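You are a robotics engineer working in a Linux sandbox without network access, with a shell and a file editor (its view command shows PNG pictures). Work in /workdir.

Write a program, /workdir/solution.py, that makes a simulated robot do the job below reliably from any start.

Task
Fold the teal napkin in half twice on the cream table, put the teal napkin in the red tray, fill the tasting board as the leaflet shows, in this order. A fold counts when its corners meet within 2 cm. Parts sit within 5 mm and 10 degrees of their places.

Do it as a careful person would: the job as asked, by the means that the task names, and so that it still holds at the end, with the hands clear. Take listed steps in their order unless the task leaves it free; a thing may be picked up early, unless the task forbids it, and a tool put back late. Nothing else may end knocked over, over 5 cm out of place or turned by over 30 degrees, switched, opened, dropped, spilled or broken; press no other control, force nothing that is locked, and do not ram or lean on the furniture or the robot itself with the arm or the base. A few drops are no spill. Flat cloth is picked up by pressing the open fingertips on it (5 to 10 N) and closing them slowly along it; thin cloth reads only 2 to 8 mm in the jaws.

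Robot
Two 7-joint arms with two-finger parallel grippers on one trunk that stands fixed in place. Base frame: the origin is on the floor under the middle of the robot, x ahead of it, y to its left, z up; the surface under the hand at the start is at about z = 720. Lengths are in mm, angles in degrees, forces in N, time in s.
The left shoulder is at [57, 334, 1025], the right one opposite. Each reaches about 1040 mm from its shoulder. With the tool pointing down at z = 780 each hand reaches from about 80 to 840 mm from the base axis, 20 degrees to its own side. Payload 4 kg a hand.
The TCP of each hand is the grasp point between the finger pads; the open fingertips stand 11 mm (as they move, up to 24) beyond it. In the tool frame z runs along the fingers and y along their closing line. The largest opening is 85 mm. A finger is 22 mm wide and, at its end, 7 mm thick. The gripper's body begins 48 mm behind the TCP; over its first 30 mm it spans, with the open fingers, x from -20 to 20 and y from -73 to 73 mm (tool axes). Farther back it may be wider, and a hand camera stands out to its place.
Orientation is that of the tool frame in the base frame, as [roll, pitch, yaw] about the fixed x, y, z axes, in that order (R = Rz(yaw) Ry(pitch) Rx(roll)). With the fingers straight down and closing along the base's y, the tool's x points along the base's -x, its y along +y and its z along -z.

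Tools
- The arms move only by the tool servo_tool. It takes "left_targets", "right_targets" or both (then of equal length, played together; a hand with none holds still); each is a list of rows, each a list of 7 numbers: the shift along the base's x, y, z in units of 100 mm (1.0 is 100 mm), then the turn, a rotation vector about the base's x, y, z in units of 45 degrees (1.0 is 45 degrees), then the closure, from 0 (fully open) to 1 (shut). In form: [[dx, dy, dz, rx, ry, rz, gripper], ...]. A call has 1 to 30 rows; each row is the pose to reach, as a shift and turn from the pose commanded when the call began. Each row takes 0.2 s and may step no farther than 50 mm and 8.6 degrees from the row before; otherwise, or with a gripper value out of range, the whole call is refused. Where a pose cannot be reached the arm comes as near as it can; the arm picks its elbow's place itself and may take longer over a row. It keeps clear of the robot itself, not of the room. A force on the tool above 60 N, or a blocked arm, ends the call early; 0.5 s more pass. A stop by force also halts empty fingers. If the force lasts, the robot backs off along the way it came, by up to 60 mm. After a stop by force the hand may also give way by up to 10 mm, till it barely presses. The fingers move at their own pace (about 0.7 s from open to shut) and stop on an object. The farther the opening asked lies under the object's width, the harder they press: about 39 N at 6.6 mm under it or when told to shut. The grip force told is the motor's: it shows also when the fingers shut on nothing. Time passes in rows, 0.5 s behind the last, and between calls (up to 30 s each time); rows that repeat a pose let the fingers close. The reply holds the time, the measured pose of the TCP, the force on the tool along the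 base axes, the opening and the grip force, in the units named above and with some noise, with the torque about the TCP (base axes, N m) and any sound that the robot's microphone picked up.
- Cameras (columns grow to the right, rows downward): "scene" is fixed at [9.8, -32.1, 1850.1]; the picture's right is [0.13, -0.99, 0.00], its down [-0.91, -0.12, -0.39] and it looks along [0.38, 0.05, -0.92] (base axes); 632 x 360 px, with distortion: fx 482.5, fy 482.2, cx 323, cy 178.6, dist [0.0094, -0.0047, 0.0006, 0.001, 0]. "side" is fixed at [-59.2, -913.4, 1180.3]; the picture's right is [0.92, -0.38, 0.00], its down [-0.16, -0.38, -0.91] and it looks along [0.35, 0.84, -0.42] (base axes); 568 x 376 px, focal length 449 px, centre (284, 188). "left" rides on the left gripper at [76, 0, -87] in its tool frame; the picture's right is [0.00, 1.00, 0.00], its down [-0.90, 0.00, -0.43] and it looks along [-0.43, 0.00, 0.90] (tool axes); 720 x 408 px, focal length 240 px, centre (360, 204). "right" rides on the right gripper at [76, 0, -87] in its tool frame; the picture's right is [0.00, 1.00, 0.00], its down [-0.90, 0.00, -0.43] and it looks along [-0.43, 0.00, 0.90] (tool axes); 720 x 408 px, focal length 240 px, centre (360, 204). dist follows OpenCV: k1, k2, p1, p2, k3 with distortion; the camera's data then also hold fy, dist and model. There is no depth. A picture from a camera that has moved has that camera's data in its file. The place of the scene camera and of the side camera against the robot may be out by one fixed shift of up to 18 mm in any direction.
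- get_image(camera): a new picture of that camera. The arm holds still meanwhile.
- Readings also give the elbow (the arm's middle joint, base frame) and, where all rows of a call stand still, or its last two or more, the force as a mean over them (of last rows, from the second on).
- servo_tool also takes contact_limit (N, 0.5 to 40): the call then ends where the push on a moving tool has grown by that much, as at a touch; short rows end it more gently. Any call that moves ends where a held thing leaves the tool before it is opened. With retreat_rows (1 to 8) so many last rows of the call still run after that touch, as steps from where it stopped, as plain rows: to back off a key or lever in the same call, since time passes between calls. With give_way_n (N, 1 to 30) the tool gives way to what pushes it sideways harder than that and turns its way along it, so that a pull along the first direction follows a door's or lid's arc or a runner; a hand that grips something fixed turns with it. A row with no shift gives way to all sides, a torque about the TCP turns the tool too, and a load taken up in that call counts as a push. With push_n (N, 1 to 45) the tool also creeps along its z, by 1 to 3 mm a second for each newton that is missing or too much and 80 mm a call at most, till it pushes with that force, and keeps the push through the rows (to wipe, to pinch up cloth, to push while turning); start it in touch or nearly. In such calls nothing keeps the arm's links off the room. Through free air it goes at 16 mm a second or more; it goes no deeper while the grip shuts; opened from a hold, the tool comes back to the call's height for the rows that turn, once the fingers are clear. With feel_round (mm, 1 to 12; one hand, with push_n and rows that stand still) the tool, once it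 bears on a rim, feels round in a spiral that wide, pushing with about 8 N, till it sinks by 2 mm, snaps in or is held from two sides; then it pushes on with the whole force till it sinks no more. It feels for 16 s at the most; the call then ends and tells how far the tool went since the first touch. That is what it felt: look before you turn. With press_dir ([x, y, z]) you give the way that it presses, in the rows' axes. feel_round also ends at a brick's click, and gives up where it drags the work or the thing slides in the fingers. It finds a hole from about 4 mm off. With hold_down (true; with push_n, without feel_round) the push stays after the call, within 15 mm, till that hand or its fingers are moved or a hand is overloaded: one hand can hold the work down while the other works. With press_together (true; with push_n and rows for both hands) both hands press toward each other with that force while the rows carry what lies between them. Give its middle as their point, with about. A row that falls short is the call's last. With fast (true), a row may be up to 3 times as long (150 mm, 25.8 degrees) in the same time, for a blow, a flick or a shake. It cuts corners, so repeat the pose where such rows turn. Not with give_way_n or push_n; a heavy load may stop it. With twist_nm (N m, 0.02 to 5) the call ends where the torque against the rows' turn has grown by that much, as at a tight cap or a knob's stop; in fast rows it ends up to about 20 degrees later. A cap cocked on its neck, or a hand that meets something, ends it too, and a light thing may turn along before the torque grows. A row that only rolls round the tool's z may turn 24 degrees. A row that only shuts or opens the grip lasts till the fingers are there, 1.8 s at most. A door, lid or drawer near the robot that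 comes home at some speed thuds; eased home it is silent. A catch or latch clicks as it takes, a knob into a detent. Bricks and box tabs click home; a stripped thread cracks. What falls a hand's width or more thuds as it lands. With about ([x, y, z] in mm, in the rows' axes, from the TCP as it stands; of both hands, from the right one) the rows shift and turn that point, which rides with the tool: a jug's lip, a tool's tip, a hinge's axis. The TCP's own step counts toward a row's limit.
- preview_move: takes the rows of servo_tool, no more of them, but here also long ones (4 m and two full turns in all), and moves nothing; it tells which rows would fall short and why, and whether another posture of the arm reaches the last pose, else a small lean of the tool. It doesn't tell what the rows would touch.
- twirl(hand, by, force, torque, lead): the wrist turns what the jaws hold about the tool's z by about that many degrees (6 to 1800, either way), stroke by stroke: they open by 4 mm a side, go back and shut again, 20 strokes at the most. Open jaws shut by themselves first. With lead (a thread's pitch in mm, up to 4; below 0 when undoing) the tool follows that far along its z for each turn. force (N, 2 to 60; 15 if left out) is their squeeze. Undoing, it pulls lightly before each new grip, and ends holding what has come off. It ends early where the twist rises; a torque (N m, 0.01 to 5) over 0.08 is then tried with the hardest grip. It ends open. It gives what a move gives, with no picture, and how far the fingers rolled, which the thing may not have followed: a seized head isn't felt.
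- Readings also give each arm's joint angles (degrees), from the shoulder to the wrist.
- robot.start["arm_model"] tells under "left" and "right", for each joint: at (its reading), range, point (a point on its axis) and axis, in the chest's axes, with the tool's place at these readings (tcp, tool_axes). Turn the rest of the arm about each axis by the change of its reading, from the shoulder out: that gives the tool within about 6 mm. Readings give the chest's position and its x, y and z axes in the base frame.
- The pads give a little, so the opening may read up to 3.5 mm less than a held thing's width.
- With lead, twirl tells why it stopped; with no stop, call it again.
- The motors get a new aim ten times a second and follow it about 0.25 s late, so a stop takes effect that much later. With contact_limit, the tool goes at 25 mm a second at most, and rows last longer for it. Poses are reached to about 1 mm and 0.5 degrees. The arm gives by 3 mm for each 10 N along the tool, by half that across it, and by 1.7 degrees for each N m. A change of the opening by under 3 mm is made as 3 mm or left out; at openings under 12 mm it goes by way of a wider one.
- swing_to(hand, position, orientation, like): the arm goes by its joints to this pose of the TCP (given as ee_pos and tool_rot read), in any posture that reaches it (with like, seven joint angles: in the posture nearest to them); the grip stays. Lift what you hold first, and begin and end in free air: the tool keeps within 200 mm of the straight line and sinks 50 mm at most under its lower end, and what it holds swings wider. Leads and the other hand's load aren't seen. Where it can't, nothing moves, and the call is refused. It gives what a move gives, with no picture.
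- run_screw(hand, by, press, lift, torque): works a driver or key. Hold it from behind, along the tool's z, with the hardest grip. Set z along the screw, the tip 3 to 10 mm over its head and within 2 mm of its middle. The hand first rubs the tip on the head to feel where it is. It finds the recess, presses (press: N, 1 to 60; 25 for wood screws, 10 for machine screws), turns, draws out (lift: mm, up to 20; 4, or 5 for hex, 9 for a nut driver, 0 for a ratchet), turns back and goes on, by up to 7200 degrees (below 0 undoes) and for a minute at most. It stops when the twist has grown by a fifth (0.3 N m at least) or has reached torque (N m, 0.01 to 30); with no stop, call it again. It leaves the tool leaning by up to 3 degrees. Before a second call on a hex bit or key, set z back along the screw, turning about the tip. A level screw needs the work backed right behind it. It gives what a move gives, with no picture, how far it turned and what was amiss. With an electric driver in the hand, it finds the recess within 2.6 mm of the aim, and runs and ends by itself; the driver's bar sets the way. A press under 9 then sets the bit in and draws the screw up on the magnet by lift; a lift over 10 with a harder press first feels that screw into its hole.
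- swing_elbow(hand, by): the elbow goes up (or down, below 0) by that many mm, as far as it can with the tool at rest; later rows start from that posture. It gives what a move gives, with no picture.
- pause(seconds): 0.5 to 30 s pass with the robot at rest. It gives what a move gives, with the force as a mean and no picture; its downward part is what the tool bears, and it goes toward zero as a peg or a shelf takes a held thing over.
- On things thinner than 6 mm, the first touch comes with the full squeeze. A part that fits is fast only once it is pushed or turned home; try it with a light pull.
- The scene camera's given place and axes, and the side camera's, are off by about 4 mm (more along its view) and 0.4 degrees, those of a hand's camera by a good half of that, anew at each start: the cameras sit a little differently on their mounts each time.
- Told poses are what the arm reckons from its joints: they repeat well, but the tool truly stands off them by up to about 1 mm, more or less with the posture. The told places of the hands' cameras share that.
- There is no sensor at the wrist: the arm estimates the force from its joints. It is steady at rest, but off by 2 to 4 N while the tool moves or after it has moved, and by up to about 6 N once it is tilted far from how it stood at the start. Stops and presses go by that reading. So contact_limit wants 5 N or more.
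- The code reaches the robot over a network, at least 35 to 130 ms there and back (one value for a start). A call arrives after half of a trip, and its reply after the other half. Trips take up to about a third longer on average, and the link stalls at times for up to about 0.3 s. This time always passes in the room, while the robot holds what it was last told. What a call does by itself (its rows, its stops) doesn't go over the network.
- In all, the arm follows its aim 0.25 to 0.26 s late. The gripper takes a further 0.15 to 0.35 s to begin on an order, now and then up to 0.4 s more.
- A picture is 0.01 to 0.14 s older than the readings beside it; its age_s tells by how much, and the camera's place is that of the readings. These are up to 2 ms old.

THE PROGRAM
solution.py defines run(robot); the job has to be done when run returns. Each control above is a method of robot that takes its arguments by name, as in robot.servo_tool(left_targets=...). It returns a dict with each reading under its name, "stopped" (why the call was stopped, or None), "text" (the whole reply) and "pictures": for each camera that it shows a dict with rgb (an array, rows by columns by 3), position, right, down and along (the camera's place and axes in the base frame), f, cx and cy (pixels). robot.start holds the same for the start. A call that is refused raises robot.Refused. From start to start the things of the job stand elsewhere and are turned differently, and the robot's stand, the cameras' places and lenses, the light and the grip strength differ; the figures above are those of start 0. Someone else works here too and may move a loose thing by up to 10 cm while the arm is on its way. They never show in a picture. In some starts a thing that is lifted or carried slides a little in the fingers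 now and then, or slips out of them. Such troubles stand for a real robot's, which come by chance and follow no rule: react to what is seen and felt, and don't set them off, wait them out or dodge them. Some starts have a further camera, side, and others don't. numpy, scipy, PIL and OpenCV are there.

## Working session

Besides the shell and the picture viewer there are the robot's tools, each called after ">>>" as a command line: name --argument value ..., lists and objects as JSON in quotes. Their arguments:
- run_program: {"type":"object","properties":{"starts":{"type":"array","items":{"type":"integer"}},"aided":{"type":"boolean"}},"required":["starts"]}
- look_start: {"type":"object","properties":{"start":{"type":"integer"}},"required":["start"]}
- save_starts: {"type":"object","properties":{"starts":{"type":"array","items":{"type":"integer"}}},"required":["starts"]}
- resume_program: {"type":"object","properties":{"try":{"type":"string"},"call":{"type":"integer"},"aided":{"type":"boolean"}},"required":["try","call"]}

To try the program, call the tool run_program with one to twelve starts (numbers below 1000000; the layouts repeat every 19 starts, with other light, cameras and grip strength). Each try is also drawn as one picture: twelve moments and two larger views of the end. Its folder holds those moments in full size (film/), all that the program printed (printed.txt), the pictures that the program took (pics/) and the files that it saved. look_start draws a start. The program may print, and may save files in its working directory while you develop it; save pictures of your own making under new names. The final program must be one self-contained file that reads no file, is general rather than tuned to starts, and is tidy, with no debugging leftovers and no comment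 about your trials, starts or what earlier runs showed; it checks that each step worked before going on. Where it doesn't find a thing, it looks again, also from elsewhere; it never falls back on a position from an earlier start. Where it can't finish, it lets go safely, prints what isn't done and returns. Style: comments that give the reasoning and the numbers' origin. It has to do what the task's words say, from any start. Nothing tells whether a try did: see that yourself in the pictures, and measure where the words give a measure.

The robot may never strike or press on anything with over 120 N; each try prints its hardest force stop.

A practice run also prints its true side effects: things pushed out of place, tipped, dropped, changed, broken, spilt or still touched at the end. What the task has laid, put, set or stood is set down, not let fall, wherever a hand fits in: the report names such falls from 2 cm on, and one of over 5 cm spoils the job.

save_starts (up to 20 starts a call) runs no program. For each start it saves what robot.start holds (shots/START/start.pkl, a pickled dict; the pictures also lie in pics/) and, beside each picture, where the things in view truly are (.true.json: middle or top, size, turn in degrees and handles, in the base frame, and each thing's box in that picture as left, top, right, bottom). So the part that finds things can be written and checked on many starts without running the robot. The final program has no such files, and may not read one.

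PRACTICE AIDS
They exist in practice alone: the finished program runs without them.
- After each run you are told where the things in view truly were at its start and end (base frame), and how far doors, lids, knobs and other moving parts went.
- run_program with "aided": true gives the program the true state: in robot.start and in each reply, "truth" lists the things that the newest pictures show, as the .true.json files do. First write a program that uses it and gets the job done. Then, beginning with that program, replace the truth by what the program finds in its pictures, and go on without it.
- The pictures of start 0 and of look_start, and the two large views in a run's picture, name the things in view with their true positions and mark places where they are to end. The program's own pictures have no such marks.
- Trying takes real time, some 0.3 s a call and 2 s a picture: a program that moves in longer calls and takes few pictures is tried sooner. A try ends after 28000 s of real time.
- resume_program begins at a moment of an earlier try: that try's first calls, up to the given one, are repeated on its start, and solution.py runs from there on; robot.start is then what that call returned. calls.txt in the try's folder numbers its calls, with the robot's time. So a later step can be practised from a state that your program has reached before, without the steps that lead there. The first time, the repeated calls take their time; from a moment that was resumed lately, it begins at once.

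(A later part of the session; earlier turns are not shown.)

```bash
cd /workdir && cat src/b_room.py src/f_tray.py src/h_run.py exp/common.py exp/e11.py exp/q.py
```

```text
# -------------------------------------------------------------------- room

TABLE = 720.0        # height of the table top
TIP = 24.0           # fingertips beyond the TCP at openings under 40 mm
FLAVOURS = ("vanilla", "strawberry", "chocolate")   # the leaflet's order, from left to right


class Box:
    """An upright prism on the table: a turned rectangle, its outline grown by `radius`, `height` mm tall."""

    def __init__(self, centre, yaw, size, height, radius=0.0):
        self.centre, self.yaw, self.size = np.array(centre[:2], float), float(yaw), np.array(size, float)
        self.height, self.radius = height, radius

    @property
    def axes(self):
        return np.array([heading(self.yaw), heading(self.yaw + 90)])

    def place(self, local):
        return self.centre + np.asarray(local, float) @ self.axes

    def local(self, xy):
        return (np.asarray(xy, float)[..., :2] - self.centre) @ self.axes.T

    def corners(self):
        return self.place(np.array([[-1, -1], [1, -1], [1, 1], [-1, 1]]) * self.size / 2)

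    def distance(self, points):
        """From places (x, y) to the footprint, below 0 inside it; from places (x, y, z) to the solid."""
        points = np.asarray(points, float)
        over = np.abs(self.local(points)) - self.size / 2
        flat = np.linalg.norm(np.maximum(over, 0), axis=-1) + np.minimum(over.max(-1), 0) - self.radius
        if points.shape[-1] == 2:
            return flat
        above = points[..., 2] - TABLE - self.height
        return np.where(above > 0, np.hypot(np.maximum(flat, 0), above), np.maximum(flat, above))


def hand_balls(pose):
    """Balls (centres, radii) that enclose a hand, with its camera and wrist."""
    half, reach = pose.opening / 2, tip_reach(pose.opening)
    balls = [(0, 0, z, 48) for z in (-100, -150, -200, -250, -310)]
    balls += [(76, 0, -87, 27), (55, 25, -195, 36), (55, -25, -195, 36), (-55, 0, -140, 25)]
    for side in (1, -1):
        balls += [(x, side * (half + 3.5), reach - z, 5) for x in (-6, 6) for z in (5, 15, 25)]
        balls += [(0, side * (half + 12), reach - 45, 15), (0, side * (0.5 * half + 33), reach - 65, 17),
                  (0, side * (0.2 * half + 46), -68, 20)]
    balls = np.array(balls, float)
    return pose.p + balls[:, :3] @ pose.axes.T, balls[:, 3]


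def hands_gap(one, other):
    (p, r), (q, s) = hand_balls(one), hand_balls(other)
    return float(np.min(np.linalg.norm(p[:, None] - q, axis=2) - r[:, None] - s))


class Room:
    """What is known to stand on the table."""

    def __init__(self):
        self.table = None
        self.things = {}            # name: Box
        self.slots = dict(SLOTS)    # the pegs that are still in the rack

    @property
    def near_edge(self):
        """The x of the table's edge on the robot's side."""
        return self.table.corners()[0, 0]

    def solids(self, without=()):
        solids = []
        for name, box in self.things.items():
            if name == "leaflet":
                # It leans back, so it is taken as a flight of steps.
                for i in range(8):
                    step = Box(box.place([box.size[0] * i / 16, 0]), box.yaw, box.size * [1 - i / 8, 1], 0)
                    step.height = box.height * (i + 1) / 8
                    solids.append(step)
            elif name not in without:
                solids.append(box)
        return solids

    def gap(self, points, without=()):
        return np.min([np.full(np.shape(points)[:-1], 999.0)] + [box.distance(points) for box in self.solids(without)], axis=0)

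    def hand_gap(self, pose, without=()):
        centres, radii = hand_balls(pose)
        wall = self.table.corners()[1, 0] - centres[:, 0]
        return float(np.min(np.minimum(self.gap(centres, without), wall) - radii))


class Job:
    """The arms, the room, and the moves that need both."""

    def __init__(self, arms, room):
        self.arms, self.room = arms, room
        self.loads = {}   # for a hand that carries a part: how far that hangs below the TCP, and its radius

    def leaning(self, hand, point, beyond, yaw, opening, level=False):
        """The pose that has `point` on its axis, `beyond` mm past the TCP, and leans only as far as reach needs.

        With `level` it leans about the closing line alone, so that both fingertips stay equally high.
        """
        way = unit(self.arms.overreach(hand, Pose(point + beyond * UP, yaw))[:2])
        if level:
            way = heading(yaw) * np.sign(heading(yaw) @ way)
        for degrees in range(0, 46, 3):
            pose = Pose(point, yaw, way * degrees, opening)
            pose.p = point - beyond * pose.axes[:, 2]
            if self.arms.reaches(hand, pose):
                break
        return pose

    def fingertips_at(self, hand, point, yaw, opening, level=False):
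        return self.leaning(hand, point, TIP, yaw, opening, level)

    def in_reach(self, hand, pose):
        """The pose, leaning about its fingertips if the arm could not reach it otherwise."""
        if self.arms.reaches(hand, pose):
            return pose
        return self.fingertips_at(hand, pose.p + TIP * pose.axes[:, 2], pose.yaw, pose.opening)

    def camera_over(self, hand, xy, height, yaw):
        """A pose whose camera is `height` above the table and has xy in the middle of what the fingers leave free."""
        # The camera is 76 mm to the side of the TCP and 87 mm above it; that middle is 9 degrees off the tool's axis.
        return self.leaning(hand, at(xy + (76 - 0.15 * height) * heading(yaw), TABLE), height - 87, yaw, FULL_OPEN)

    def gap(self, hand, pose, without=()):
        """A pose's clearance from the room and, less a margin, from the other hand."""
        return min(self.room.hand_gap(pose, without), hands_gap(pose, self.arms.pose(OTHER[hand])) - 20)

    def route(self, hand, goal, without=()):
        """The way up, across and down to `goal`, high enough for the hand and for its load."""
        now, (below, load_radius) = self.arms.pose(hand), self.loads.get(hand, (0.0, 0.0))
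        if hand in self.loads:
            goal = goal.but(opening=now.opening)
        start, end = now.but(p=at(now.p, 0), opening=goal.opening), goal.but(p=at(goal.p, 0))
        way = [start.towards(end, t) for t in np.linspace(0, 1, 25)]
        centres, radii = map(np.concatenate, zip(*map(hand_balls, way)))
        centres = np.concatenate([centres, [pose.p - below * UP for pose in way]])
        radii = np.concatenate([radii, np.full(len(way), load_radius)])
        height = max(now.p[2], goal.p[2])
        while height < 1080 and np.min(self.room.gap(centres + height * UP, without) - radii) < 15:
            height += 10
        start, end = (pose.shifted(height * UP) for pose in (start, end))
        if hand not in self.loads:
            start, end = (pose if self.arms.wrist_bend(hand, pose) < 105 else pose.but(lean=(0, 0)) for pose in (start, end))
        return [pose.shifted(-self.arms.overreach(hand, pose)) for pose in (start, end)] + [goal]

    def travel(self, hand, goal, without=()):
        """Goes to `goal`; if the other hand is idle and near the way, that one is parked first."""
        start, end, goal = self.route(hand, goal, without)
        other = self.arms.pose(OTHER[hand])
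        if OTHER[hand] not in self.loads and other.opening > 30 and other.p[2] > TABLE + 120:
            if min(hands_gap(pose, other) for pose in (start.towards(end, 0.5), end, goal)) < 70:
                self.park(OTHER[hand])
        self.go({hand: [start, end, goal]}, step=32 if hand in self.loads else 45)

    def go(self, ways, **options):
        stopped = self.arms.move(ways, **options)
        if stopped:
            raise Setback(stopped)

    @staticmethod
    def retry(action, recover, times=3):
        for attempt in range(times):
            try:
                if attempt:
                    recover()
                return action()
            except Setback as why:
                dbg.log('SETBACK', why)  #D
                reason = str(why)
        raise GiveUp(reason)

    def lift(self, hand):
        """Takes a hand straight up, out of whatever it was at; unless it has a load, it opens a little first."""
        now = self.arms.pose(hand)
        if hand not in self.loads:
            now.opening = min(max(self.arms.width(hand) + 15, now.opening), FULL_OPEN)
            self.arms.move({hand: now}, rest=2)
        if now.p[2] < TABLE + 180:
            self.arms.move({hand: now.shifted(70 * UP)}, step=20)

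    def straighten(self, hand):
        """Brings an arm that is in free air to its usual posture, with the elbow up."""
        side = 1 if hand == "left" else -1
        self.arms.call("swing_to", hand=hand, position=[340, side * 400 - 70, 1050], orientation=[180, 0, -90 * side],
                       like=[0, 20, -10, 90, 5, 70, 80])
        self.arms.unwrap_yaw(hand)

    def view(self, hand, xy, height, yaw):
        self.travel(hand, self.camera_over(hand, xy, height, yaw))
        return self.arms.picture(hand)

    def park(self, hand):
        """Takes a hand up and to its own side, out of the other arm's way and of its camera's view."""
        side = 1 if hand == "left" else -1
        goal = Pose([340, side * 400 - 70, 1050], side * 90)
        if norm(self.arms.pose(hand).p - goal.p) > 20 and self.arms.move({hand: self.route(hand, goal)}, step=45):
            self.lift(hand)
            self.straighten(hand)


class Tray:
    """Slides the tray out of the napkin's way and back again, with the right hand."""

    def __init__(self, job, scout):
        self.job, self.arms, self.room, self.scout = job, job.arms, job.room, scout
        self.moved = np.zeros(2)

    def look(self):
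        self.job.park("left")
        return self.scout.confirm("tray", self.job.view("right", self.room.things["tray"].centre, 330, -90))

    def slide(self, by, napkin):
        """Shuts the fingers on the middle of a wall that is handy and far from the napkin, and draws the tray along."""
        tray, options = self.look(), []
        for k in range(4):
            out = heading(tray.yaw + 90 * k)
            place = tray.centre + 112 * out
            yaw = self.arms.allowed_yaw("right", place, bearing(out) + 90, 180)
            pose = self.job.fingertips_at("right", at(place, TABLE + 8), yaw, 30.0)
            cost = 3 * norm(pose.lean) + max(190 - norm(place - napkin), 0) + 0.05 * norm(place - self.arms.SHOULDER["right"][:2])
            options.append((cost + 100 * (not self.arms.reaches("right", pose.shifted(at(by, 0)))), pose))
        pose = min(options, key=lambda option: option[0])[1]
        self.job.travel("right", pose.shifted(30 * UP))
        self.job.go({"right": pose}, step=6, contact_limit=10)
        self.job.go({"right": pose.but(opening=0.0)}, rest=3)
        self.arms.move({"right": pose.but(opening=0.0).shifted(at(by, 0))}, step=25)
        now = self.arms.pose("right").but(opening=30.0)
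        tray.centre, self.moved = tray.centre + (now.p - pose.p)[:2], self.moved + (now.p - pose.p)[:2]
        self.arms.move({"right": now}, rest=2)
        self.job.go({"right": now.shifted(70 * UP)})
        self.look()

    def slide_to(self, moved, napkin):
        def action():
            if norm(moved - self.moved) > 15:
                self.slide(moved - self.moved, napkin)
        self.job.retry(action, self.recover)

    def recover(self):
        self.job.lift("right")
        self.scout.search("tray")

    def clear_away(self, area, napkin):
        """Takes the shortest shift that leaves 45 mm round an area and keeps the tray on the table."""
        shifts = lattice(np.arange(-150, 151, 10), np.arange(-350, 1, 10), [0])[:, :2]
        rim = self.room.things["tray"].place(frames((230, 230), [0], 0, 9)[:, :2] * 1.02)
        rims, lengths = rim + shifts[:, None], np.linalg.norm(shifts, axis=1)
        overhang = np.maximum(self.room.table.distance(rims).max(1) - max(self.room.table.distance(rim).max(), -20), 0)
        self.slide_to(shifts[np.argmin(lengths + 10 * np.maximum(45 - area.distance(rims).min(1), 0) + 30 * overhang)], napkin)


# --------------------------------------------------------------------- job

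def run(robot):
    job = Job(Arms(robot), Room())
    scout = Scout(job)
    tray, parts, undone = Tray(job, scout), Parts(job, scout), []

    def attempt(what, action):
        try:
            action()
            dbg.log('DONE', what, job.arms.reply['clock'], dbg.now())  #D
            return True
        except GiveUp as why:
            undone.append(f"{what}: {why}")
            dbg.log('GIVEUP', undone[-1])  #D
            return False

    def make_room():
        napkin.centre = scout.survey().centre
        napkin.choose_spot()
        tray.clear_away(napkin.work_area(), napkin.centre)

    def set_tasters_aside():
        try:
            parts.clear_away(napkin.spot)
        finally:
            parts.put_back()

    napkin = Napkin(job, None)
    if attempt("the whole job", make_room):
        if dbg.var('napkin', 1):  #D
         attempt("clearing the table", set_tasters_aside)
         if attempt("folding the napkin", napkin.fold_twice):
            attempt("putting the napkin in the tray", lambda: job.retry(lambda: napkin.into_tray(tray.look()), tray.recover))
        attempt("putting the tray back", lambda: tray.slide_to(np.zeros(2), napkin.centre))
        if dbg.var('board', 1):  #D
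         attempt("filling the board", lambda: undone.extend(parts.fill()))
        for hand in HANDS:
            attempt(f"clearing the {hand} hand", lambda: job.park(hand))
    dbg.truth('END', 'scene')  #D
    print("Not done: " + "; ".join(undone) if undone else "The job is done.")

import time,os,glob
class Limit(Exception): pass
class Dbg:
    a=None; cap=1e9
    def log(s,*a):
        with open('log.txt','a') as f: print(*a,file=f)
    V={}
    def var(s,k,d): return s.V.get(k,d)
    def limit(s):
        if s.a.reply['clock']>s.cap: raise Limit()
    def ws(s): return ' '.join(f"{h[0]} {s.a.width(h)}/{s.a.squeeze(h):.0f}" for h in HANDS)
    def own(s):
        n=s.a.truth.get('teal napkin'); return n and np.array(n['own_corners'])
    def truth(s,tag,cam=None):
        if not s.a.aided: 
            s.log(s.a.reply['clock'],tag); return
        if cam: s.a.picture(cam)
        o=s.own(); d=lambda i,j:round(norm(o[i]-o[j])); n=s.a.truth['teal napkin']
        s.log(s.a.reply['clock'],'#%d'%s.a.n,tag,o.astype(int).tolist(),'d',d(0,1),d(1,2),d(2,3),d(3,0),'x',d(0,2),d(1,3),'top',n['top_z'],'open',n['lies_open'])
    def cloth(s,tag,o,held=None):
        s.truth(tag)
        if o.area: s.log('    area %.2f'%(o.area/SIDE**2),o.whole,o.rectangle().size.round(1),[(c.p.round().tolist(),round(c.angle),np.round(c.lengths).tolist())+(() if held is None else (round(norm(at(c.p,TABLE)-held)),)) for c in o.corners if c.angle<125])
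    NAMES={'table':'cream table','board':'tasting board','rack':'garnish rack','leaflet':'tasting leaflet','tray':'red tray','number':'table number','spoon':'gelato spoon','wafer':'wafer roll'}
    def near(s,name,xy):
        name=s.NAMES.get(name,name if 'taster' in name else name+' taster')
        c=[t for t in getattr(s.a,'all',[]) if t['name']==name]
        return min(c,key=lambda t:norm(np.array(t.get('centre',t.get('top'))[:2])-xy[:2]),default=None)
    def found(s,name,box,rating):
        t=s.near(name,box.centre)
        s.log('  found',name,'%.2f'%rating,box.centre.round(),*(('err',(box.centre-t.get('centre',t.get('top'))[:2]).round(1),'' if name in FLAVOURS else round(wrap(box.yaw-t['yaw'],90),1)) if t else ()))
    def aim(s,name,xy):
        s.cur=name; t=s.near(name,xy); s.log(s.a.reply['clock'],'#%d'%s.a.n,'AIM',name,(xy[:2]-t['centre'][:2]).round(1) if t else '')
    def part(s,tag,parts=None,mouth=None):
        a=s.a; out=[]; r=a.reply; snd=[l for l in r['text'].split('\n') if 'click' in l or 'thud' in l]
        if a.aided and tag in('LOST',): a.picture('scene')
        if parts: s.foot=parts.foot_place(); out=['foot',s.foot.round(1)]+(['to mouth',(s.foot-mouth).round(1)] if mouth is not None else [])
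        t=s.near(s.cur,s.foot) if hasattr(s,'foot') else None
        if t: out+=['true',np.array(t['centre'][:2]+t['foot_top_z'][:1]).astype(int),'tilt',t['tilt'],'yaw',t['yaw']]
        s.log('  ',r['clock'],tag,*out,'w',a.width('left'),a.squeeze('left'),'F',a.force('left').round(),*snd)
dbg=Dbg(); log=dbg.log; np.set_printoptions(suppress=True)
class X(Arms):
    def __init__(s,robot):
        super().__init__(robot); s.truth={}; s.keep(robot.start); s.aided=bool(s.truth); dbg.a=s; s.n=0
    def keep(s,r):
        if r.get('truth'):
            s.all=r['truth']
            for t in r['truth']: s.truth[t['name']]=t
    def call(s,tool,**k):
        r=super().call(tool,**k); s.keep(r); s.n+=1
        if r['stopped'] and 'contact_limit' not in k: log('STOP',tool,r['stopped'])
        odd=[l[:170]+str([np.round(r[h+'_elbow']).tolist() for h in HANDS]) for l in r['text'].split('\n') if 'short' in l or 'sound' in l or 'heard' in l]
        if odd: log('TEXT',r['clock'],odd)
        return r
    def picture(s,c):
        r=s.robot.get_image(camera=c); s.keep(r); s.n+=1
        return View(r['pictures'][c], s.width(c), s.lens[c]) if c in HANDS else None
    def thing(s,name): return s.truth.get(name)
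    def st(s,h,tag=''):
        p=s.pose(h); log(f"{tag} t={s.reply['clock']} {h} p={p.p} yaw={p.yaw:.1f} lean={p.lean.round(1)} F={s.force(h)} w={s.width(h)} q={np.round(s.reply[h+'_joint angles']).tolist()}")
def home(a):
    r=a.call('swing_to',hand='left',position=[340,330,1050],orientation=[180,0,-90],like=[0,20,-10,90,5,70,80]); a.unwrap_yaw('left')
def start_no(): return int(os.getcwd().split('start')[-1])
run0=run; Arms=X
Dbg.now=lambda s:time.strftime('%M:%S')
def run(robot):
    k=start_no(); dbg.cap=380; dbg.V=dict(apex=((33,46),(22,36))[k%2],napkin=not 1900<=k<3800,board=k>=1900)
    try: run0(robot)
    except Limit: log('LIMIT')
def resume(robot,run,start):
    a=X(robot)
    for h in HANDS:
        if a.width(h)<12: a.opening[h]=0.0
    import sys,re; sys.path.insert(0,'/workdir'); import tr
    T={t['name']:t for t in tr.truth(start%19)}; a.picture('scene'); T.update(a.truth); room=Room()
    for k,(size,height,radius) in SHAPES.items():
        t=T[dbg.NAMES.get(k,k+' taster')]; box=Box(t.get('centre',t.get('top')),wrap(t['yaw']+90,90),size,height,radius)
        if k=='table': room.table=box
        else: room.things[k]=box
    for l in open(f'/workdir/runs/{run}_start{start}/log.txt'):
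        m=re.match(r'lens (\w+) \[(.*?)\]',l)
        if m: a.lens[m[1]]=np.array(m[2].split(),float)
    job=Job(a,room); n=Napkin(job,np.array(T['teal napkin']['centre'][:2])); n.choose_spot()
    return a,job,n
def wid(a,tag=''):
    log('   ',a.reply['clock'],tag,*[f"{h[0]} z={a.pose(h).p[2]} w={a.width(h)} s={a.squeeze(h)} F={a.force(h).round()}" for h in HANDS])
def ws(a): return ' '.join(f"{h[0]} {a.width(h)}/{a.squeeze(h):.0f}" for h in HANDS)
def push(a,rows,force=8): a.play(rows,push_n=force,press_dir=[0,0,-1])
def pinch2(n,grips,force=8,rows=9,again=3):
    a=n.arms; out=[]
    n.job.go({h:[p.shifted(9*UP),p.shifted(3*UP)] for h,p in grips.items()},step=30)
    now={h:a.pose(h) for h in grips}
    push(a,{h:[p]*3+[p.but(opening=o) for o in np.linspace(p.opening,0,rows+1)] for h,p in now.items()},force); out.append(ws(a))
    for k in range(again):
        loose=[h for h in grips if a.width(h)>4 or a.squeeze(h)<15]
        if not loose: break
        push(a,{h:[a.pose(h).but(opening=o) for o in (a.width(h)+6+4*k,0)] for h in loose},force); out.append(ws(a))
    log('  ',a.reply['clock'],'pinch',' | '.join(out))
def unpinch2(n,grips,force=8):
    a=n.arms
    push(a,{h:[a.pose(h).but(opening=o) for o in np.linspace(12,p.opening-2,5)] for h,p in grips.items()},force)
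    n.job.go({h:a.pose(h).shifted(14*UP) for h in grips})
def grips2(n,opening=66,depth=(26,24),lean=(13,13),bias=0):
    box,outline=n.oblong(); box.yaw=wrap(box.yaw,180); near,far=[outline.corner_near(p,35).p for p in box.corners()[:2]]
    way=unit(far-near); across,grips=perp(way),{}; box.centre=(near+far)/2+75*across
    for hand,side,d,l in zip(('right','left'),(-1,1),depth,lean):
        place=outline.edge_towards(box.centre-bias*way,side*across)-side*d*across
        pose=Pose(at(place,TABLE+11*np.sin(np.radians(l))),bearing(way)+side*270,-l*side*across,opening)
        grips[hand]=pose.but(p=pose.p-tip_reach(opening)*pose.axes[:,2])
        n.job.travel(hand,grips[hand].shifted(at(100*side*across,150)))
        n.job.go({hand:grips[hand].shifted(40*UP)})
    return grips,way,across,box
def scan(n,offsets,opening=66,rows=9,**k):
    grips,way,across,box=grips2(n,opening,bias=0,**k)
    for d in offsets:
        g={h:p.shifted(at(d*way,0)) for h,p in grips.items()}; log('offset',d)
        n.job.go({h:p.shifted(20*UP) for h,p in g.items()})
        pinch2(n,g,rows=rows); dbg.truth('pinched','right'); unpinch2(n,g)
    dbg.truth('end','right')
def fold2(n,opening=66,force=8,stretch=2,rows=9,drag=70,low=22,pitch=0,release=(24,30,35),**k):
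    a=n.arms; grips,way,across,box=grips2(n,opening,**k)
    pinch2(n,grips,force,rows); dbg.truth('pinched','right')
    ends={h:a.pose(h).but(opening=0.0).shifted(at(s*stretch/2*across,0)) for h,s in zip(grips,(-1,1))}
    L=SIDE/2-opening/2+4; c=n.over_table(L+8,L-6,low); x0=c[0][0]+drag-110
    def pose(g,x,z,p=0):
        q=g.but(lean=g.lean-p*way); return q.but(p=g.p+TIP*g.axes[:,2]+at(x*way,z)-TIP*q.axes[:,2])
    n.carry({h:[pose(g,0,20),pose(g,0,L+35),pose(g,-x0,L+35)] for h,g in ends.items()},step=20,rest=3); dbg.truth('hang','right')
    n.carry({h:[pose(g,110-drag-b,z) for b,z in c] for h,g in ends.items()},step=22); dbg.truth('down','right')
    n.carry({h:[pose(g,110,low,pitch)] for h,g in ends.items()},step=14); dbg.truth('dragged','right'); wid(a)
    now={h:a.pose(h).but(opening=release[0]) for h in HANDS}; a.move(now,rest=2); dbg.truth('opened','right')
    a.move({h:[p.shifted(at(release[1]*way,release[2])),p.shifted(at(1.2*release[1]*way,release[2]+40))] for h,p in now.items()},step=14)
    n.job.go({h:a.pose(h).shifted(at(90*s*across,60)) for h,s in zip(HANDS,(1,-1))}); n.spine=way; n.centre=box.centre+30*way
    dbg.truth('end','scene')
def fold3(n,opening=70,force=8,stretch=2,rows=9,low=14,dip=30,pitch=30,release=(20,15,40),shake=0,**k):
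    a=n.arms; grips,way,across,box=grips2(n,opening,**k)
    pinch2(n,grips,force,rows); dbg.truth('pinched','right')
    tips={h:n.tips(h) for h in grips}; mid=(tips['left']+tips['right'])/2; span=norm(tips['left']-tips['right'])+stretch; turn=-bearing(way)
    base={h:a.pose(h).but(opening=0.0) for h in grips}; L=SIDE/2-opening/2+4; edge=n.room.near_edge; x0=max(edge-35,(edge+150)/2)
    def pose(h,x,z,p=0,t=1):
        q=base[h].turned(turn*t); q=q.but(lean=q.lean-p*heading(0)); s=1 if h=='left' else -1
        return q.but(p=at(np.array([x,mid[1]])+s*span/2*heading(90-turn*(1-t)),mid[2]+z)-TIP*q.axes[:,2])
    n.carry({h:[pose(h,mid[0],20,0,0),pose(h,mid[0],L+45,0,0),pose(h,x0+60,L+45,pitch),pose(h,x0,L+45,pitch)] for h in HANDS},step=20,rest=4); dbg.truth('hang','right'); a.picture('side')
    n.carry({h:[pose(h,x0,dip,pitch)] for h in HANDS},step=20,rest=2); dbg.truth('dipped','right')
    n.carry({h:[pose(h,edge+30,dip,pitch),pose(h,edge+110,low+4,pitch),pose(h,edge+190,low,pitch)] for h in HANDS},step=14); dbg.truth('dragged','right'); wid(a)
    now={h:a.pose(h).but(opening=release[0]) for h in HANDS}; a.move(now,rest=2); dbg.truth('opened','right'); way=heading(0)
    a.move({h:[p.shifted(at(release[1]*way,release[2])),p.shifted(at(1.2*release[1]*way,release[2]+40))] for h,p in now.items()},step=14)
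    n.job.go({h:a.pose(h).shifted(at(90*s*across,60)) for h,s in zip(HANDS,(1,-1))}); n.spine=way; n.centre=np.array([edge+120,mid[1]])
    dbg.truth('end','scene')
def run(robot):
    f=sorted(glob.glob('/workdir/q/*.py'))[0]; src=open(f).read(); os.rename(f,'variant.txt'); log('VARIANT',f,src.split('\n')[1])
    g=globals(); g['robot']=robot; exec(src,g)
```

```bash
cd /workdir && cat src/c_find.py src/g_parts.py
```

```text
# ------------------------------------------------------------------ models
# A model lists groups of points, in the thing's own axes and from the table up, with the shade that each group shows.
# The sizes were measured in pictures of the parts.

BOARD_TOP, TASTER_TOP, RACK_TOP, RACK_FLOOR = 20.0, 59.0, 29.0, 7.0
WELLS = dict(zip(FLAVOURS, [(-8, 88), (-8, 8), (-8, -72)]))
HOLES = {(30, 108): "number", (30, 54): "spoon", (30, -26): "spoon", (30, -106): "spoon"}
Peg = namedtuple("Peg", "length thickness width end bore squeeze_to depth")
PEGS = {   # end and bore are the radii of its lower end and of its hole; a wafer is brittle, so it gets a light grip
    "number": Peg(88, 9, 28, 3.2, 5.0, 2.0, 14.0), "spoon": Peg(88, 3, 18, 0.0, 3.9, 0.0, 14.0),
    "wafer": Peg(70, 10, 10, 3.2, 5.5, 7.0, 23.0)}
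SLOTS = {y: kind for y, kind in zip(range(-120, 121, 40), ["number"] + 3 * ["spoon"] + 3 * ["wafer"])}
SHAPES = {   # footprint, height and rounding
    "table": ((610, 1290), 0, 0), "board": ((96, 245), BOARD_TOP, 0), "rack": ((50, 275), 95, 0),
    "leaflet": ((193, 420), 265, 0), "tray": ((210, 210), 20, 10), **{name: ((0, 0), 60, 25) for name in FLAVOURS},
}


def lattice(xs, ys, zs):
    return np.array([(x, y, z) for x in xs for y in ys for z in zs], float)


def rings(centres, radii, z, count=8):
    return np.array([at(np.add(centre, r * heading(360 * i / count + 20 * r)), z)
                     for centre in centres for r in radii for i in range(count)])


def frames(size, offsets, z, count=4):
    """Points along a rectangle's edges, moved outwards by each of the offsets."""
    (a, b), along = np.divide(size, 2), np.linspace(-0.8, 0.8, count)
    return np.concatenate([points for d in offsets
                           for points in (lattice((-a - d, a + d), b * along, [z]), lattice(a * along, (-b - d, b + d), [z]))])


def peg_points(kind, place, foot):
    """Points on a peg that stands at `place` with its foot at that height."""
    across, heights = {"number": ((-11, 11), (62, 72, 85)), "spoon": ((-5, 0, 5), (66, 75, 84)),
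                       "wafer": ((-2, 2), (42, 50, 58, 66))}[kind]
    return lattice([place[0]], np.add(place[1], across), np.add(foot, heights))


def model(name, slots=SLOTS):
    size = SHAPES[name][0]
    if name == "table":
        def near(insets):
            return lattice(np.subtract(insets, size[0] / 2), np.linspace(-600, 600, 21), [0])
        return [("edge", near((-1, 1))), ("not edge", near((5, 10, 25))), ("vanilla", near((3, 10, 25))),
                ("edge", frames(size, (-6, 0, 6), 0, 16)), ("not edge", frames(size, (-20,), 0, 12))]
    if name == "board":
        return [("wood", frames(size, (-1.5, -4, -12), BOARD_TOP)), ("not wood", frames(size, (2, 7, 16), BOARD_TOP))]
    if name == "tray":
        return [("red", frames((230, 230), (-1.5, -4, -12, -40), 20)), ("not red", frames((230, 230), (1.5, 4, 12), 20))]
    if name == "leaflet":
        def face(ys):
            return np.array([(193 * (t - 0.5), y, 265 * t) for t in np.linspace(0.02, 0.5, 10) for y in ys])
        return [("edge", face((-212, -208))), ("white", face((-204, -200))), ("not edge", face((-202,))),
                ("edge", lattice((-98, -95), np.linspace(-200, 200, 20), [0]))]
    if name == "rack":
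        pegs = [(kind, np.concatenate([peg_points(kind, (0, y), RACK_FLOOR) for y in slots if slots[y] == kind]))
                for kind in sorted(set(slots.values()))]
        rim = np.arange(-130, 131, 20)
        return pegs + [("white", lattice((-22, -14, 14, 22), rim, [RACK_TOP])), ("not white", lattice((-40,), rim, [0])),
                       ("not white", np.concatenate([rings([(0, y) for y in SLOTS], [1.5], RACK_TOP, 3)]))]
    return [("dark", rings([(0, 0)], (1.5, 3.5), TASTER_TOP, 4)), (name, rings([(0, 0)], (10, 14), TASTER_TOP - 5)),
            ("edge", rings([(0, 0)], (24,), 33, 16)), ("not edge", rings([(0, 0)], (12,), TASTER_TOP - 5))]


def rate(views, groups, centres, yaw):
    """How well a model fits the views at each of the centres: the geometric mean of its groups' fits."""
    if len(centres) > 20000:   # OpenCV samples fewer than 2^15 rows at a time
        return np.concatenate([rate(views, groups, part, yaw) for part in np.array_split(centres, 2)])
    rating = np.ones(len(centres))
    for shade, points in groups:
        turned = np.column_stack([Box((0, 0), yaw, (0, 0), 0).place(points[:, :2]), TABLE + points[:, 2]])
        places = np.column_stack([centres, np.zeros(len(centres))])[:, None] + turned
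        fit, seen = sum(view.sample(places, np.dstack([view.shade(shade), view.clear])).sum(1) for view in views).T
        rating *= fit / np.maximum(seen, 0.4 * len(points)) + 0.01   # a group that is mostly hidden proves little
    return rating ** (1 / len(groups))


def match(views, name, centre, reach, yaw=0.0, turn=0.0, slots=SLOTS, allowed=None):
    """The best placing of a thing within `reach` (along x and y) of a centre and `turn` of a yaw, and its rating."""
    groups, (size, height, radius) = model(name, slots), SHAPES[name]
    step, reach = (12.0 if name in ("board", "tray") else 4.0), np.ones(2) * reach
    swing = np.degrees(step / max(norm(size) / 2, 1))
    while True:
        xs, ys = (step * np.arange(-n, n + 1) for n in np.ceil(reach / step))
        centres = np.asarray(centre, float)[:2] + np.stack(np.meshgrid(xs, ys), -1).reshape(-1, 2)
        yaws = yaw + swing * np.arange(-np.ceil(turn / swing), np.ceil(turn / swing) + 1)
        ratings = np.array([rate(views, groups, centres, angle) for angle in yaws]) * (allowed(centres) if allowed else 1)
        i, j = np.unravel_index(np.argmax(ratings), ratings.shape)
        centre, yaw = centres[j], yaws[i]
        if step < 0.6:
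            return Box(centre, yaw, size, height, radius), float(ratings[i, j])
        reach, turn, step, swing = np.full(2, 1.3 * step), 1.3 * swing * (turn > 0), step / 3, swing / 3


class Scout:
    """Finds things with the hands' cameras and keeps the room up to date."""

    SURE = {"table": 0.5, "leaflet": 0.4, "board": 0.7, "tray": 0.7, "rack": 0.65, **dict.fromkeys(FLAVOURS, 0.5)}
    TURN = {"board": 20, "rack": 20, "tray": 45}

    def __init__(self, job):
        self.job, self.arms, self.room = job, job.arms, job.room

    def spot(self, name, views, centre, reach, turn=None):
        """Notes where a thing is if the views show it within reach of a centre; tells whether they do."""
        room = self.room

        def free(centres):   # the leaflet has pictures of tasters, and the rack has dark spots
            others = [room.things[other] for other in ("leaflet", "rack") if other in room.things]
            return np.all([box.distance(centres) > 12 for box in others] + [room.table.distance(centres) < -12], axis=0)

        box, rating = match(views, name, centre, reach, room.things[name].yaw if name in room.things else 0.0,
                            self.TURN.get(name, 0) if turn is None else turn, room.slots, free if name in FLAVOURS else None)
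        dbg.found(name, box, rating)  #D
        if rating > self.SURE[name]:
            room.things[name] = box
        return rating > self.SURE[name]

    def search(self, name, centre=None):
        """Looks for a thing round the place where it should be: from two sides, then from higher up and farther."""
        hand = "right" if name == "tray" else "left"
        centre = self.room.things[name].centre if centre is None else centre
        self.job.park(OTHER[hand])
        for height, yaw, aside, reach in ((340, 180, 50, 130), (450, 90, 120, 250), (450, 180, 140, 380)):
            yaw = yaw if hand == "left" else -yaw
            # The picture is wide but not tall, so the two views lie one behind the other.
            views = [self.job.view(hand, centre + side * aside * heading(yaw), height, yaw) for side in (1, -1)]
            if self.spot(name, views, centre, reach):
                return
        raise GiveUp(f"the {name} is not to be seen")

    def confirm(self, name, view):
        """Finds a thing more exactly in a close view, which also shows whether someone has moved it."""
        box = self.room.things[name]
        if not self.spot(name, [view], box.centre, 8, min(self.TURN.get(name, 0), 2)):
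            raise Setback(f"the {name} was not where it had been")
        return self.room.things[name]

    def survey(self):
        """Finds everything; gives the middle of the napkin. The first views are from above the tallest things."""
        arms, room, views = self.arms, self.room, {hand: [] for hand in HANDS}
        self.job.straighten("left")
        for left, right in ((330, -400), (130, -230)):
            self.job.go({"left": Pose([400, left, 1050], 90), "right": Pose([450, right, 1050], -90)}, step=45)
            for hand in HANDS:
                views[hand].append(arms.picture(hand))
        everywhere = views["left"] + views["right"]
        room.table, rating = match(everywhere, "table", (580, -75), 180)
        dbg.found("table", room.table, rating)  #D
        if rating < self.SURE["table"]:
            raise GiveUp("the table is not to be seen")
        for name, hand, local, reach in (("leaflet", "left", (190, 380), (50, 120)), ("board", "left", (-100, 300), (170, 250)),
                                         ("rack", "left", (40, 300), (130, 200)), ("tray", "right", (0, -300), (200, 250))):
            if not self.spot(name, views[hand], room.table.place(local), reach):
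                self.search(name, room.table.place(local))
        self.job.retry(lambda: self.calibrate("right", "tray", 400), lambda: self.search("tray"))
        self.job.retry(lambda: self.calibrate("left", "board", 215), lambda: self.search("board"))
        behind = room.things["board"].place((140, -20))
        close = [self.job.view("left", behind + [0, y], 400, 180) for y in (120, -120)]
        for name in FLAVOURS:
            if not self.spot(name, close, behind, (230, 380)):
                self.search(name, behind)
        return max((Outline(view, room) for view in everywhere + close), key=lambda outline: outline.area * (1 + outline.whole))

    def holes(self, view):
        """For each of the board's small holes that a view shows: its place on the board, and where it is seen."""
        board = self.room.things["board"]
        seen = [(local, view.hole(at(board.place(local), TABLE + BOARD_TOP), PEGS[kind].bore)) for local, kind in HOLES.items()]
        return [(local, place) for local, place in seen if place is not None]

    def calibrate(self, hand, name, height):
        """Finds how far a camera sits off its told place: that error turns with the hand, while a thing stays put."""
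        yaws = (25, 205) if hand == "left" else (-90, -270)
        seen = []
        for yaw in yaws:
            view = self.job.view(hand, self.room.things[name].centre, height, yaw)
            box = self.confirm(name, view)
            marks = self.holes(view) if name == "board" else [((0, 0), at(box.centre, TABLE + box.height))]
            seen += [(view, local, place) for local, place in marks]
        # The unknowns are the thing's shift and turn, and the camera's shift; a slight pull to 0 settles what is not seen.
        rows, errors = [0.05 * np.eye(6)], [np.zeros(6)]
        for view, local, place in seen:
            ray, arm = place - view.position, box.place(local) - box.centre
            moves = view.axes[:, :2] - np.outer(view.axes[:, 2], ray[:2] / ray[2])
            rows.append(np.column_stack([np.eye(2), perp(arm) / 100, -moves.T]))
            errors.append(place[:2] - box.place(local))
        fit = np.linalg.lstsq(np.concatenate(rows), np.concatenate(errors), rcond=None)[0]
        box.centre, box.yaw = box.centre + fit[:2], box.yaw + np.degrees(fit[2] / 100)
        self.arms.lens[hand] += fit[3:]
        dbg.log('lens', hand, fit[3:].round(1), len(seen), np.abs(np.concatenate(rows) @ fit - np.concatenate(errors))[6:].max().round(1)); dbg.found(name, box, 9)  #D


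# ----------------------------------------------------------- tasting board

class Parts:
    """Moves the tasters and pegs with the left hand."""

    TASTER_GRIP = 43.0   # TCP above a taster's foot: the pads then hold its rim and stay clear of the board
    WELL_DEPTH = 14.0

    def __init__(self, job, scout):
        self.job, self.arms, self.room, self.scout = job, job.arms, job.room, scout
        self.taken = None   # the pose in which the held part was taken
        self.foot = None    # its lower end, in the tool's axes
        self.seated = {}    # what is in the board, with its place in the board's axes

    # ---- handling

    def foot_place(self):
        pose = self.arms.pose("left")
        return pose.p + pose.axes @ self.foot

    def with_foot_at(self, point, turn):
        pose = self.taken.turned(turn)
        return pose.but(p=point - pose.axes @ self.foot)

    def roomiest(self, poses, without):
        """Of some poses, the nearest one that has room enough."""
        def merit(pose):
            turn = abs(pose.yaw - self.arms.yaw["left"])
            return min(self.room.hand_gap(pose, without), 12) - 0.02 * turn - 0.1 * norm(pose.lean) - norm(self.arms.overreach("left", pose))
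        return max(poses, key=merit)

    def yaws(self, place):
        return self.arms.middle_yaw("left", place) + np.arange(-140, 141, 10)

    def holds(self):
        """Empty jaws either reach their opening without force, or are shut."""
        if self.arms.squeeze("left") < 1.2 or self.arms.width("left") < 1.5:
            self.job.loads.pop("left", None)
        return "left" in self.job.loads

    def carry(self, goal, without=()):
        self.job.travel("left", goal, without)
        if not self.holds():
            raise Setback("the part slipped from the fingers")

    def grasp(self, pose, foot, width, opening, radius):
        """Goes down round a part, shuts the jaws to `opening`, and lifts the part clear of its hole."""
        self.job.go({"left": pose.shifted(32 * UP)}, step=30)
        self.job.go({"left": pose}, step=5, contact_limit=10)
        self.job.go({"left": pose.but(opening=opening)}, rest=3)
        self.taken = self.arms.pose("left")
        self.foot = self.taken.axes.T @ (foot - self.taken.p) * [1, 0, 1]   # the jaws have centred it
        dbg.part('gripped', self)  #D
        if self.arms.width("left") < width + 3:
            self.job.loads["left"] = (norm(self.foot), radius)
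        if not self.holds():
            raise Setback("the fingers missed the part")
        self.job.go({"left": self.taken.shifted(28 * UP)}, step=10)

    def release(self, opening):
        """Lets go, rises, and gives the picture from there."""
        now = self.arms.pose("left").but(opening=opening)
        self.job.loads.pop("left", None)
        self.arms.move({"left": now}, rest=3)
        self.arms.move({"left": [now.shifted(15 * UP), now.shifted(55 * UP)]}, step=16)
        dbg.part('released')  #D
        return self.arms.picture("left")

    def lower(self, mouth, turn, depth, force=7):
        """Lowers the part at a place until it bears or is that deep; gives how far below the place its foot has come."""
        above = self.with_foot_at(mouth + 6 * UP, turn)
        self.job.go({"left": above}, step=16)
        self.job.go({"left": above})   # a second go takes out what the first fell short by
        dbg.part('above', self, mouth)  #D
        self.arms.move({"left": above.shifted(-(depth + 6) * UP)}, step=2.5, contact_limit=force)
        dbg.part('lowered', self, mouth)  #D
        if not self.holds():
            raise Setback("the part slipped from the fingers")
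        return mouth[2] - self.foot_place()[2]

    def feel_in(self, mouth):
        """Feels round for the hole that the part has missed; gives the same as `lower`."""
        self.arms.play({"left": [self.arms.pose("left")] * 3}, push_n=8, press_dir=[0, 0, -1], feel_round=4)
        dbg.part('felt', self, mouth); dbg.log(self.arms.reply['text'][:200])  #D
        return mouth[2] - self.foot_place()[2]

    def bare_places(self, without=()):
        """Places on the table round the board, and how far each is from the nearest thing or edge."""
        places = self.room.things["board"].place(lattice(np.arange(-90, 270, 10), np.arange(-200, 210, 10), [0])[:, :2])
        return places, np.minimum(self.room.gap(places, without), -self.room.table.distance(places))

    # ---- board

    def board_place(self, local, height=BOARD_TOP):
        return at(self.room.things["board"].place(local), TABLE + height)

    def find_board(self):
        """Finds the board anew; what is in it has moved with it."""
        self.scout.search("board")
        board = self.room.things["board"]
        view = self.job.view("left", board.centre, 250 + self.job.loads.get("left", (0,))[0] / 2, 180)
        seen = [(local, place[:2]) for local, place in self.scout.holes(view) if local not in self.seated.values()]
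        if seen:
            board.centre = board.centre + np.median([place - board.place(local) for local, place in seen], axis=0)
        for name, local in self.seated.items():
            self.room.things[name].centre = board.place(local)
        dbg.found('board', board, len(seen))  #D

    # ---- tasters

    def taster_top(self, name):
        """Finds the hole in the top of the taster that the hand hovers over."""
        view = self.arms.picture("left")
        box = self.scout.confirm(name, view)
        top = view.hole(at(box.centre, TABLE + TASTER_TOP), PEGS["wafer"].bore, 8)
        if top is None:
            raise Setback(f"the {name} taster's top is not to be seen")
        return top[:2]

    def take_taster(self, name):
        def grip(xy, yaw):
            return self.job.leaning("left", at(xy, TABLE + self.TASTER_GRIP), 0, yaw, 70.0, level=True)

        if self.holds():
            return
        centre = self.room.things[name].centre
        pose = self.roomiest([grip(centre, yaw) for yaw in self.yaws(centre)], [name])
        self.job.travel("left", pose.shifted(85 * UP))
        centre = self.room.things[name].centre = self.taster_top(name)
        dbg.aim(name + ' taster', centre)  #D
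        self.grasp(grip(centre, pose.yaw), at(centre, TABLE), 49.5, 45.0, 28)

    def over(self, name, foot, height):
        """Carries the held taster to above a place, turned so that the jaws have room to open; gives that turn."""
        poses = [self.with_foot_at(foot, yaw - self.taken.yaw).but(opening=62.0) for yaw in self.yaws(foot)]
        turn = self.roomiest(poses, [name]).yaw - self.taken.yaw
        self.carry(self.with_foot_at(foot + height * UP, turn), [name])
        return turn

    def stand(self, name, area=None):
        """Stands the held taster on the nearest free place, well away from an area if one is given."""
        places, free = self.bare_places([name])
        merit = np.minimum(free, 62) - 0.01 * np.linalg.norm(places - self.foot_place()[:2], axis=1)
        foot = at(places[np.argmax(merit + (np.minimum(area.distance(places) - 130, 0) if area else 0))], TABLE)
        self.lower(foot, self.over(name, foot, 25), 12)
        self.room.things[name].centre = foot[:2]
        self.release(64.0)

    def clear_away(self, area):
        """Moves the tasters that are near an area of the table to free places on the left."""
        def set_aside(name):
            self.take_taster(name)
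            self.stand(name, area)

        for name in sorted(FLAVOURS, key=lambda name: -self.room.things[name].centre[1]):
            if area.distance(self.room.things[name].centre) < 78:
                self.job.park("right")
                self.job.retry(lambda: set_aside(name), lambda: self.recover(name))

    def seat_taster(self, name):
        self.take_taster(name)
        mouth = self.board_place(WELLS[name])
        turn = self.over(name, mouth - 10 * UP, 60)
        # The taster hides its well, but the board's edges show whether that is still in its place.
        board = self.room.things["board"]
        rating = rate([self.arms.picture("left")], model("board"), board.centre[None], board.yaw)[0]
        dbg.log('  board there %.2f' % rating)  #D
        if rating < 0.2:
            raise Setback("the board was not where it had been")
        depth = self.lower(mouth, turn, self.WELL_DEPTH + 10)
        if depth < 6:
            depth = self.feel_in(mouth)
        if depth < 6:
            self.job.lift("left")
            self.stand(name)
            raise Setback(f"the {name} taster would not go into its well")
        box = self.room.things[name]
        box.centre = mouth[:2]
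        top = self.release(62.0).hole(mouth + (TASTER_TOP - self.WELL_DEPTH) * UP, PEGS["wafer"].bore)
        dbg.log('  top', None if top is None else (top - mouth).round(1))  #D
        if top is None:
            raise Setback(f"the {name} taster does not sit in its well")
        box.height, self.seated[name] = box.height + BOARD_TOP - self.WELL_DEPTH, WELLS[name]

    # ---- pegs

    def take_peg(self, kind):
        """Takes the peg of that kind that is nearest to the hand's camera, with the jaws on its flat faces."""
        if self.holds():
            return
        peg, slot = PEGS[kind], min((y for y, other in self.room.slots.items() if other == kind), default=None)
        if slot is None:
            raise GiveUp(f"no {kind} is left in the rack")

        def grip():
            rack = self.room.things["rack"]
            foot = at(rack.place((0, slot)), TABLE + RACK_FLOOR)
            return self.job.leaning("left", foot + (peg.length - 4) * UP, 0, rack.yaw + 90, 28.0, level=True), foot

        self.job.travel("left", self.job.in_reach("left", grip()[0].shifted(110 * UP)))
        self.scout.confirm("rack", self.arms.picture("left"))
        dbg.aim(kind, grip()[1])  #D
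        self.grasp(*grip(), peg.thickness, peg.squeeze_to, 15)
        del self.room.slots[slot]

    def find_foot(self, kind, mouth, turn):
        """Holds the peg over bare table near a place, and measures where its end is, at the height taken for it."""
        places, free = self.bare_places()
        background = places[np.argmax(np.minimum(free, 45) - 0.02 * np.linalg.norm(places - mouth[:2] - [100, 0], axis=1))]
        pose = self.with_foot_at(at(background, max(mouth[2] + 35, TABLE + 80)), turn)
        foot = pose.p + pose.axes @ self.foot
        sight = foot - pose.p - pose.axes @ HAND_CAMERA
        self.carry(pose.shifted(at(sight[:2] * (foot[2] - TABLE) / sight[2], 0)))
        foot = self.arms.picture("left").peg_end(self.foot_place(), PEGS[kind].end)
        if foot is None:
            raise Setback(f"the {kind}'s end is not to be seen")
        dbg.part('foot %s w %.1f' % ((foot - self.foot_place())[:2].round(1), dbg.band), self)  #D
        pose = self.arms.pose("left")
        self.foot = pose.axes.T @ (foot - pose.p)

    def insert(self, kind, name, local, height):
        """Takes a peg and sets it into the hole at that place of the board and that height."""
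        peg, board, mouth = PEGS[kind], self.room.things["board"], self.board_place(local, height)
        self.take_peg(kind)
        turn = board.yaw + 90 - self.taken.yaw
        for attempt in range(3):
            self.find_foot(kind, mouth, turn)
            self.carry(self.with_foot_at(mouth + 35 * UP, turn))
            found = self.arms.picture("left").hole(mouth, peg.bore)
            dbg.log('  hole', None if found is None else (found - mouth).round(1), round(dbg.contrast, 2))  #D
            if found is None:
                raise Setback(f"the hole for the {kind} is not to be seen")
            # A wafer would break if it were driven home, so it is let go just short of the bottom.
            depth = self.lower(found, turn, peg.depth - 3, 5) if kind == "wafer" else self.lower(found, turn, peg.depth + 10)
            if depth < 6 and attempt:
                depth = self.feel_in(found)
            if depth >= 6:
                break
            # It has touched beside the hole, which tells its true length below the fingers.
            self.foot = self.foot + self.arms.pose("left").axes.T @ (min(depth, 0) * UP)
        else:
            raise Setback(f"the {kind} would not go into its hole")
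        view, foot = self.release(24.0), height - peg.depth
        # A peg may lean in its hole, which moves its upper part by some millimetres.
        leans = found[:2] + lattice(range(-8, 9, 2), range(-8, 9, 4), [0])[:, :2]
        rating = rate([view], [(kind, peg_points(kind, (0, 0), foot))], leans, board.yaw).max()
        dbg.log('  stands %.2f' % rating)  #D
        if rating < 0.3:
            raise Setback(f"the {kind} does not stand in its hole")
        self.room.things[name] = Box(found, board.yaw, (peg.thickness, peg.width), foot + peg.length)
        self.seated[name] = local

    # ---- all

    def recover(self, source):
        """Gets the hand clear, and finds the part's source again if it was lost."""
        holding = self.holds()
        dbg.part('LOST' if not holding else 'recover')  #D
        self.job.lift("left")
        if not holding:
            self.scout.search(source)

    def put_back(self):
        """Sets a part that could not be placed down where it was taken."""
        if self.holds():
            self.job.lift("left")
            self.carry(self.taken.shifted(45 * UP))
            self.arms.move({"left": self.taken}, step=3, contact_limit=6)
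            self.release(self.arms.width("left") + 15)
        elif self.arms.pose("left").p[2] < TABLE + 90:
            self.job.lift("left")

    def fill(self):
        """Goes through the leaflet's steps in their order; gives what was left undone."""
        def into_board(local, kind):
            name = f"{kind} in hole {list(HOLES).index(local) + 1}"
            return name, "rack", partial(self.insert, kind, name, local, BOARD_TOP)

        def wafer(flavour):
            if flavour not in self.seated:
                raise GiveUp("its taster is not in the board")
            self.insert("wafer", "wafer in " + flavour, WELLS[flavour], BOARD_TOP - self.WELL_DEPTH + TASTER_TOP)

        def recover(source):
            self.recover(source)
            self.find_board()

        pegs, undone = [into_board(local, kind) for local, kind in HOLES.items()], []
        steps = pegs[:1] + [(name + " taster", name, partial(self.seat_taster, name)) for name in FLAVOURS]
        steps += [("wafer in " + name, "rack", partial(wafer, name)) for name in FLAVOURS] + pegs[1:]
        self.job.park("right")
        for name, source, action in steps:
            dbg.log('STEP', name, self.arms.reply['clock'])  #D
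            try:
                self.job.retry(action, partial(recover, source), 4)
            except GiveUp as why:
                undone.append(f"{name}: {why}")
                dbg.log('GIVEUP', undone[-1])  #D
                self.put_back()
        return undone
```

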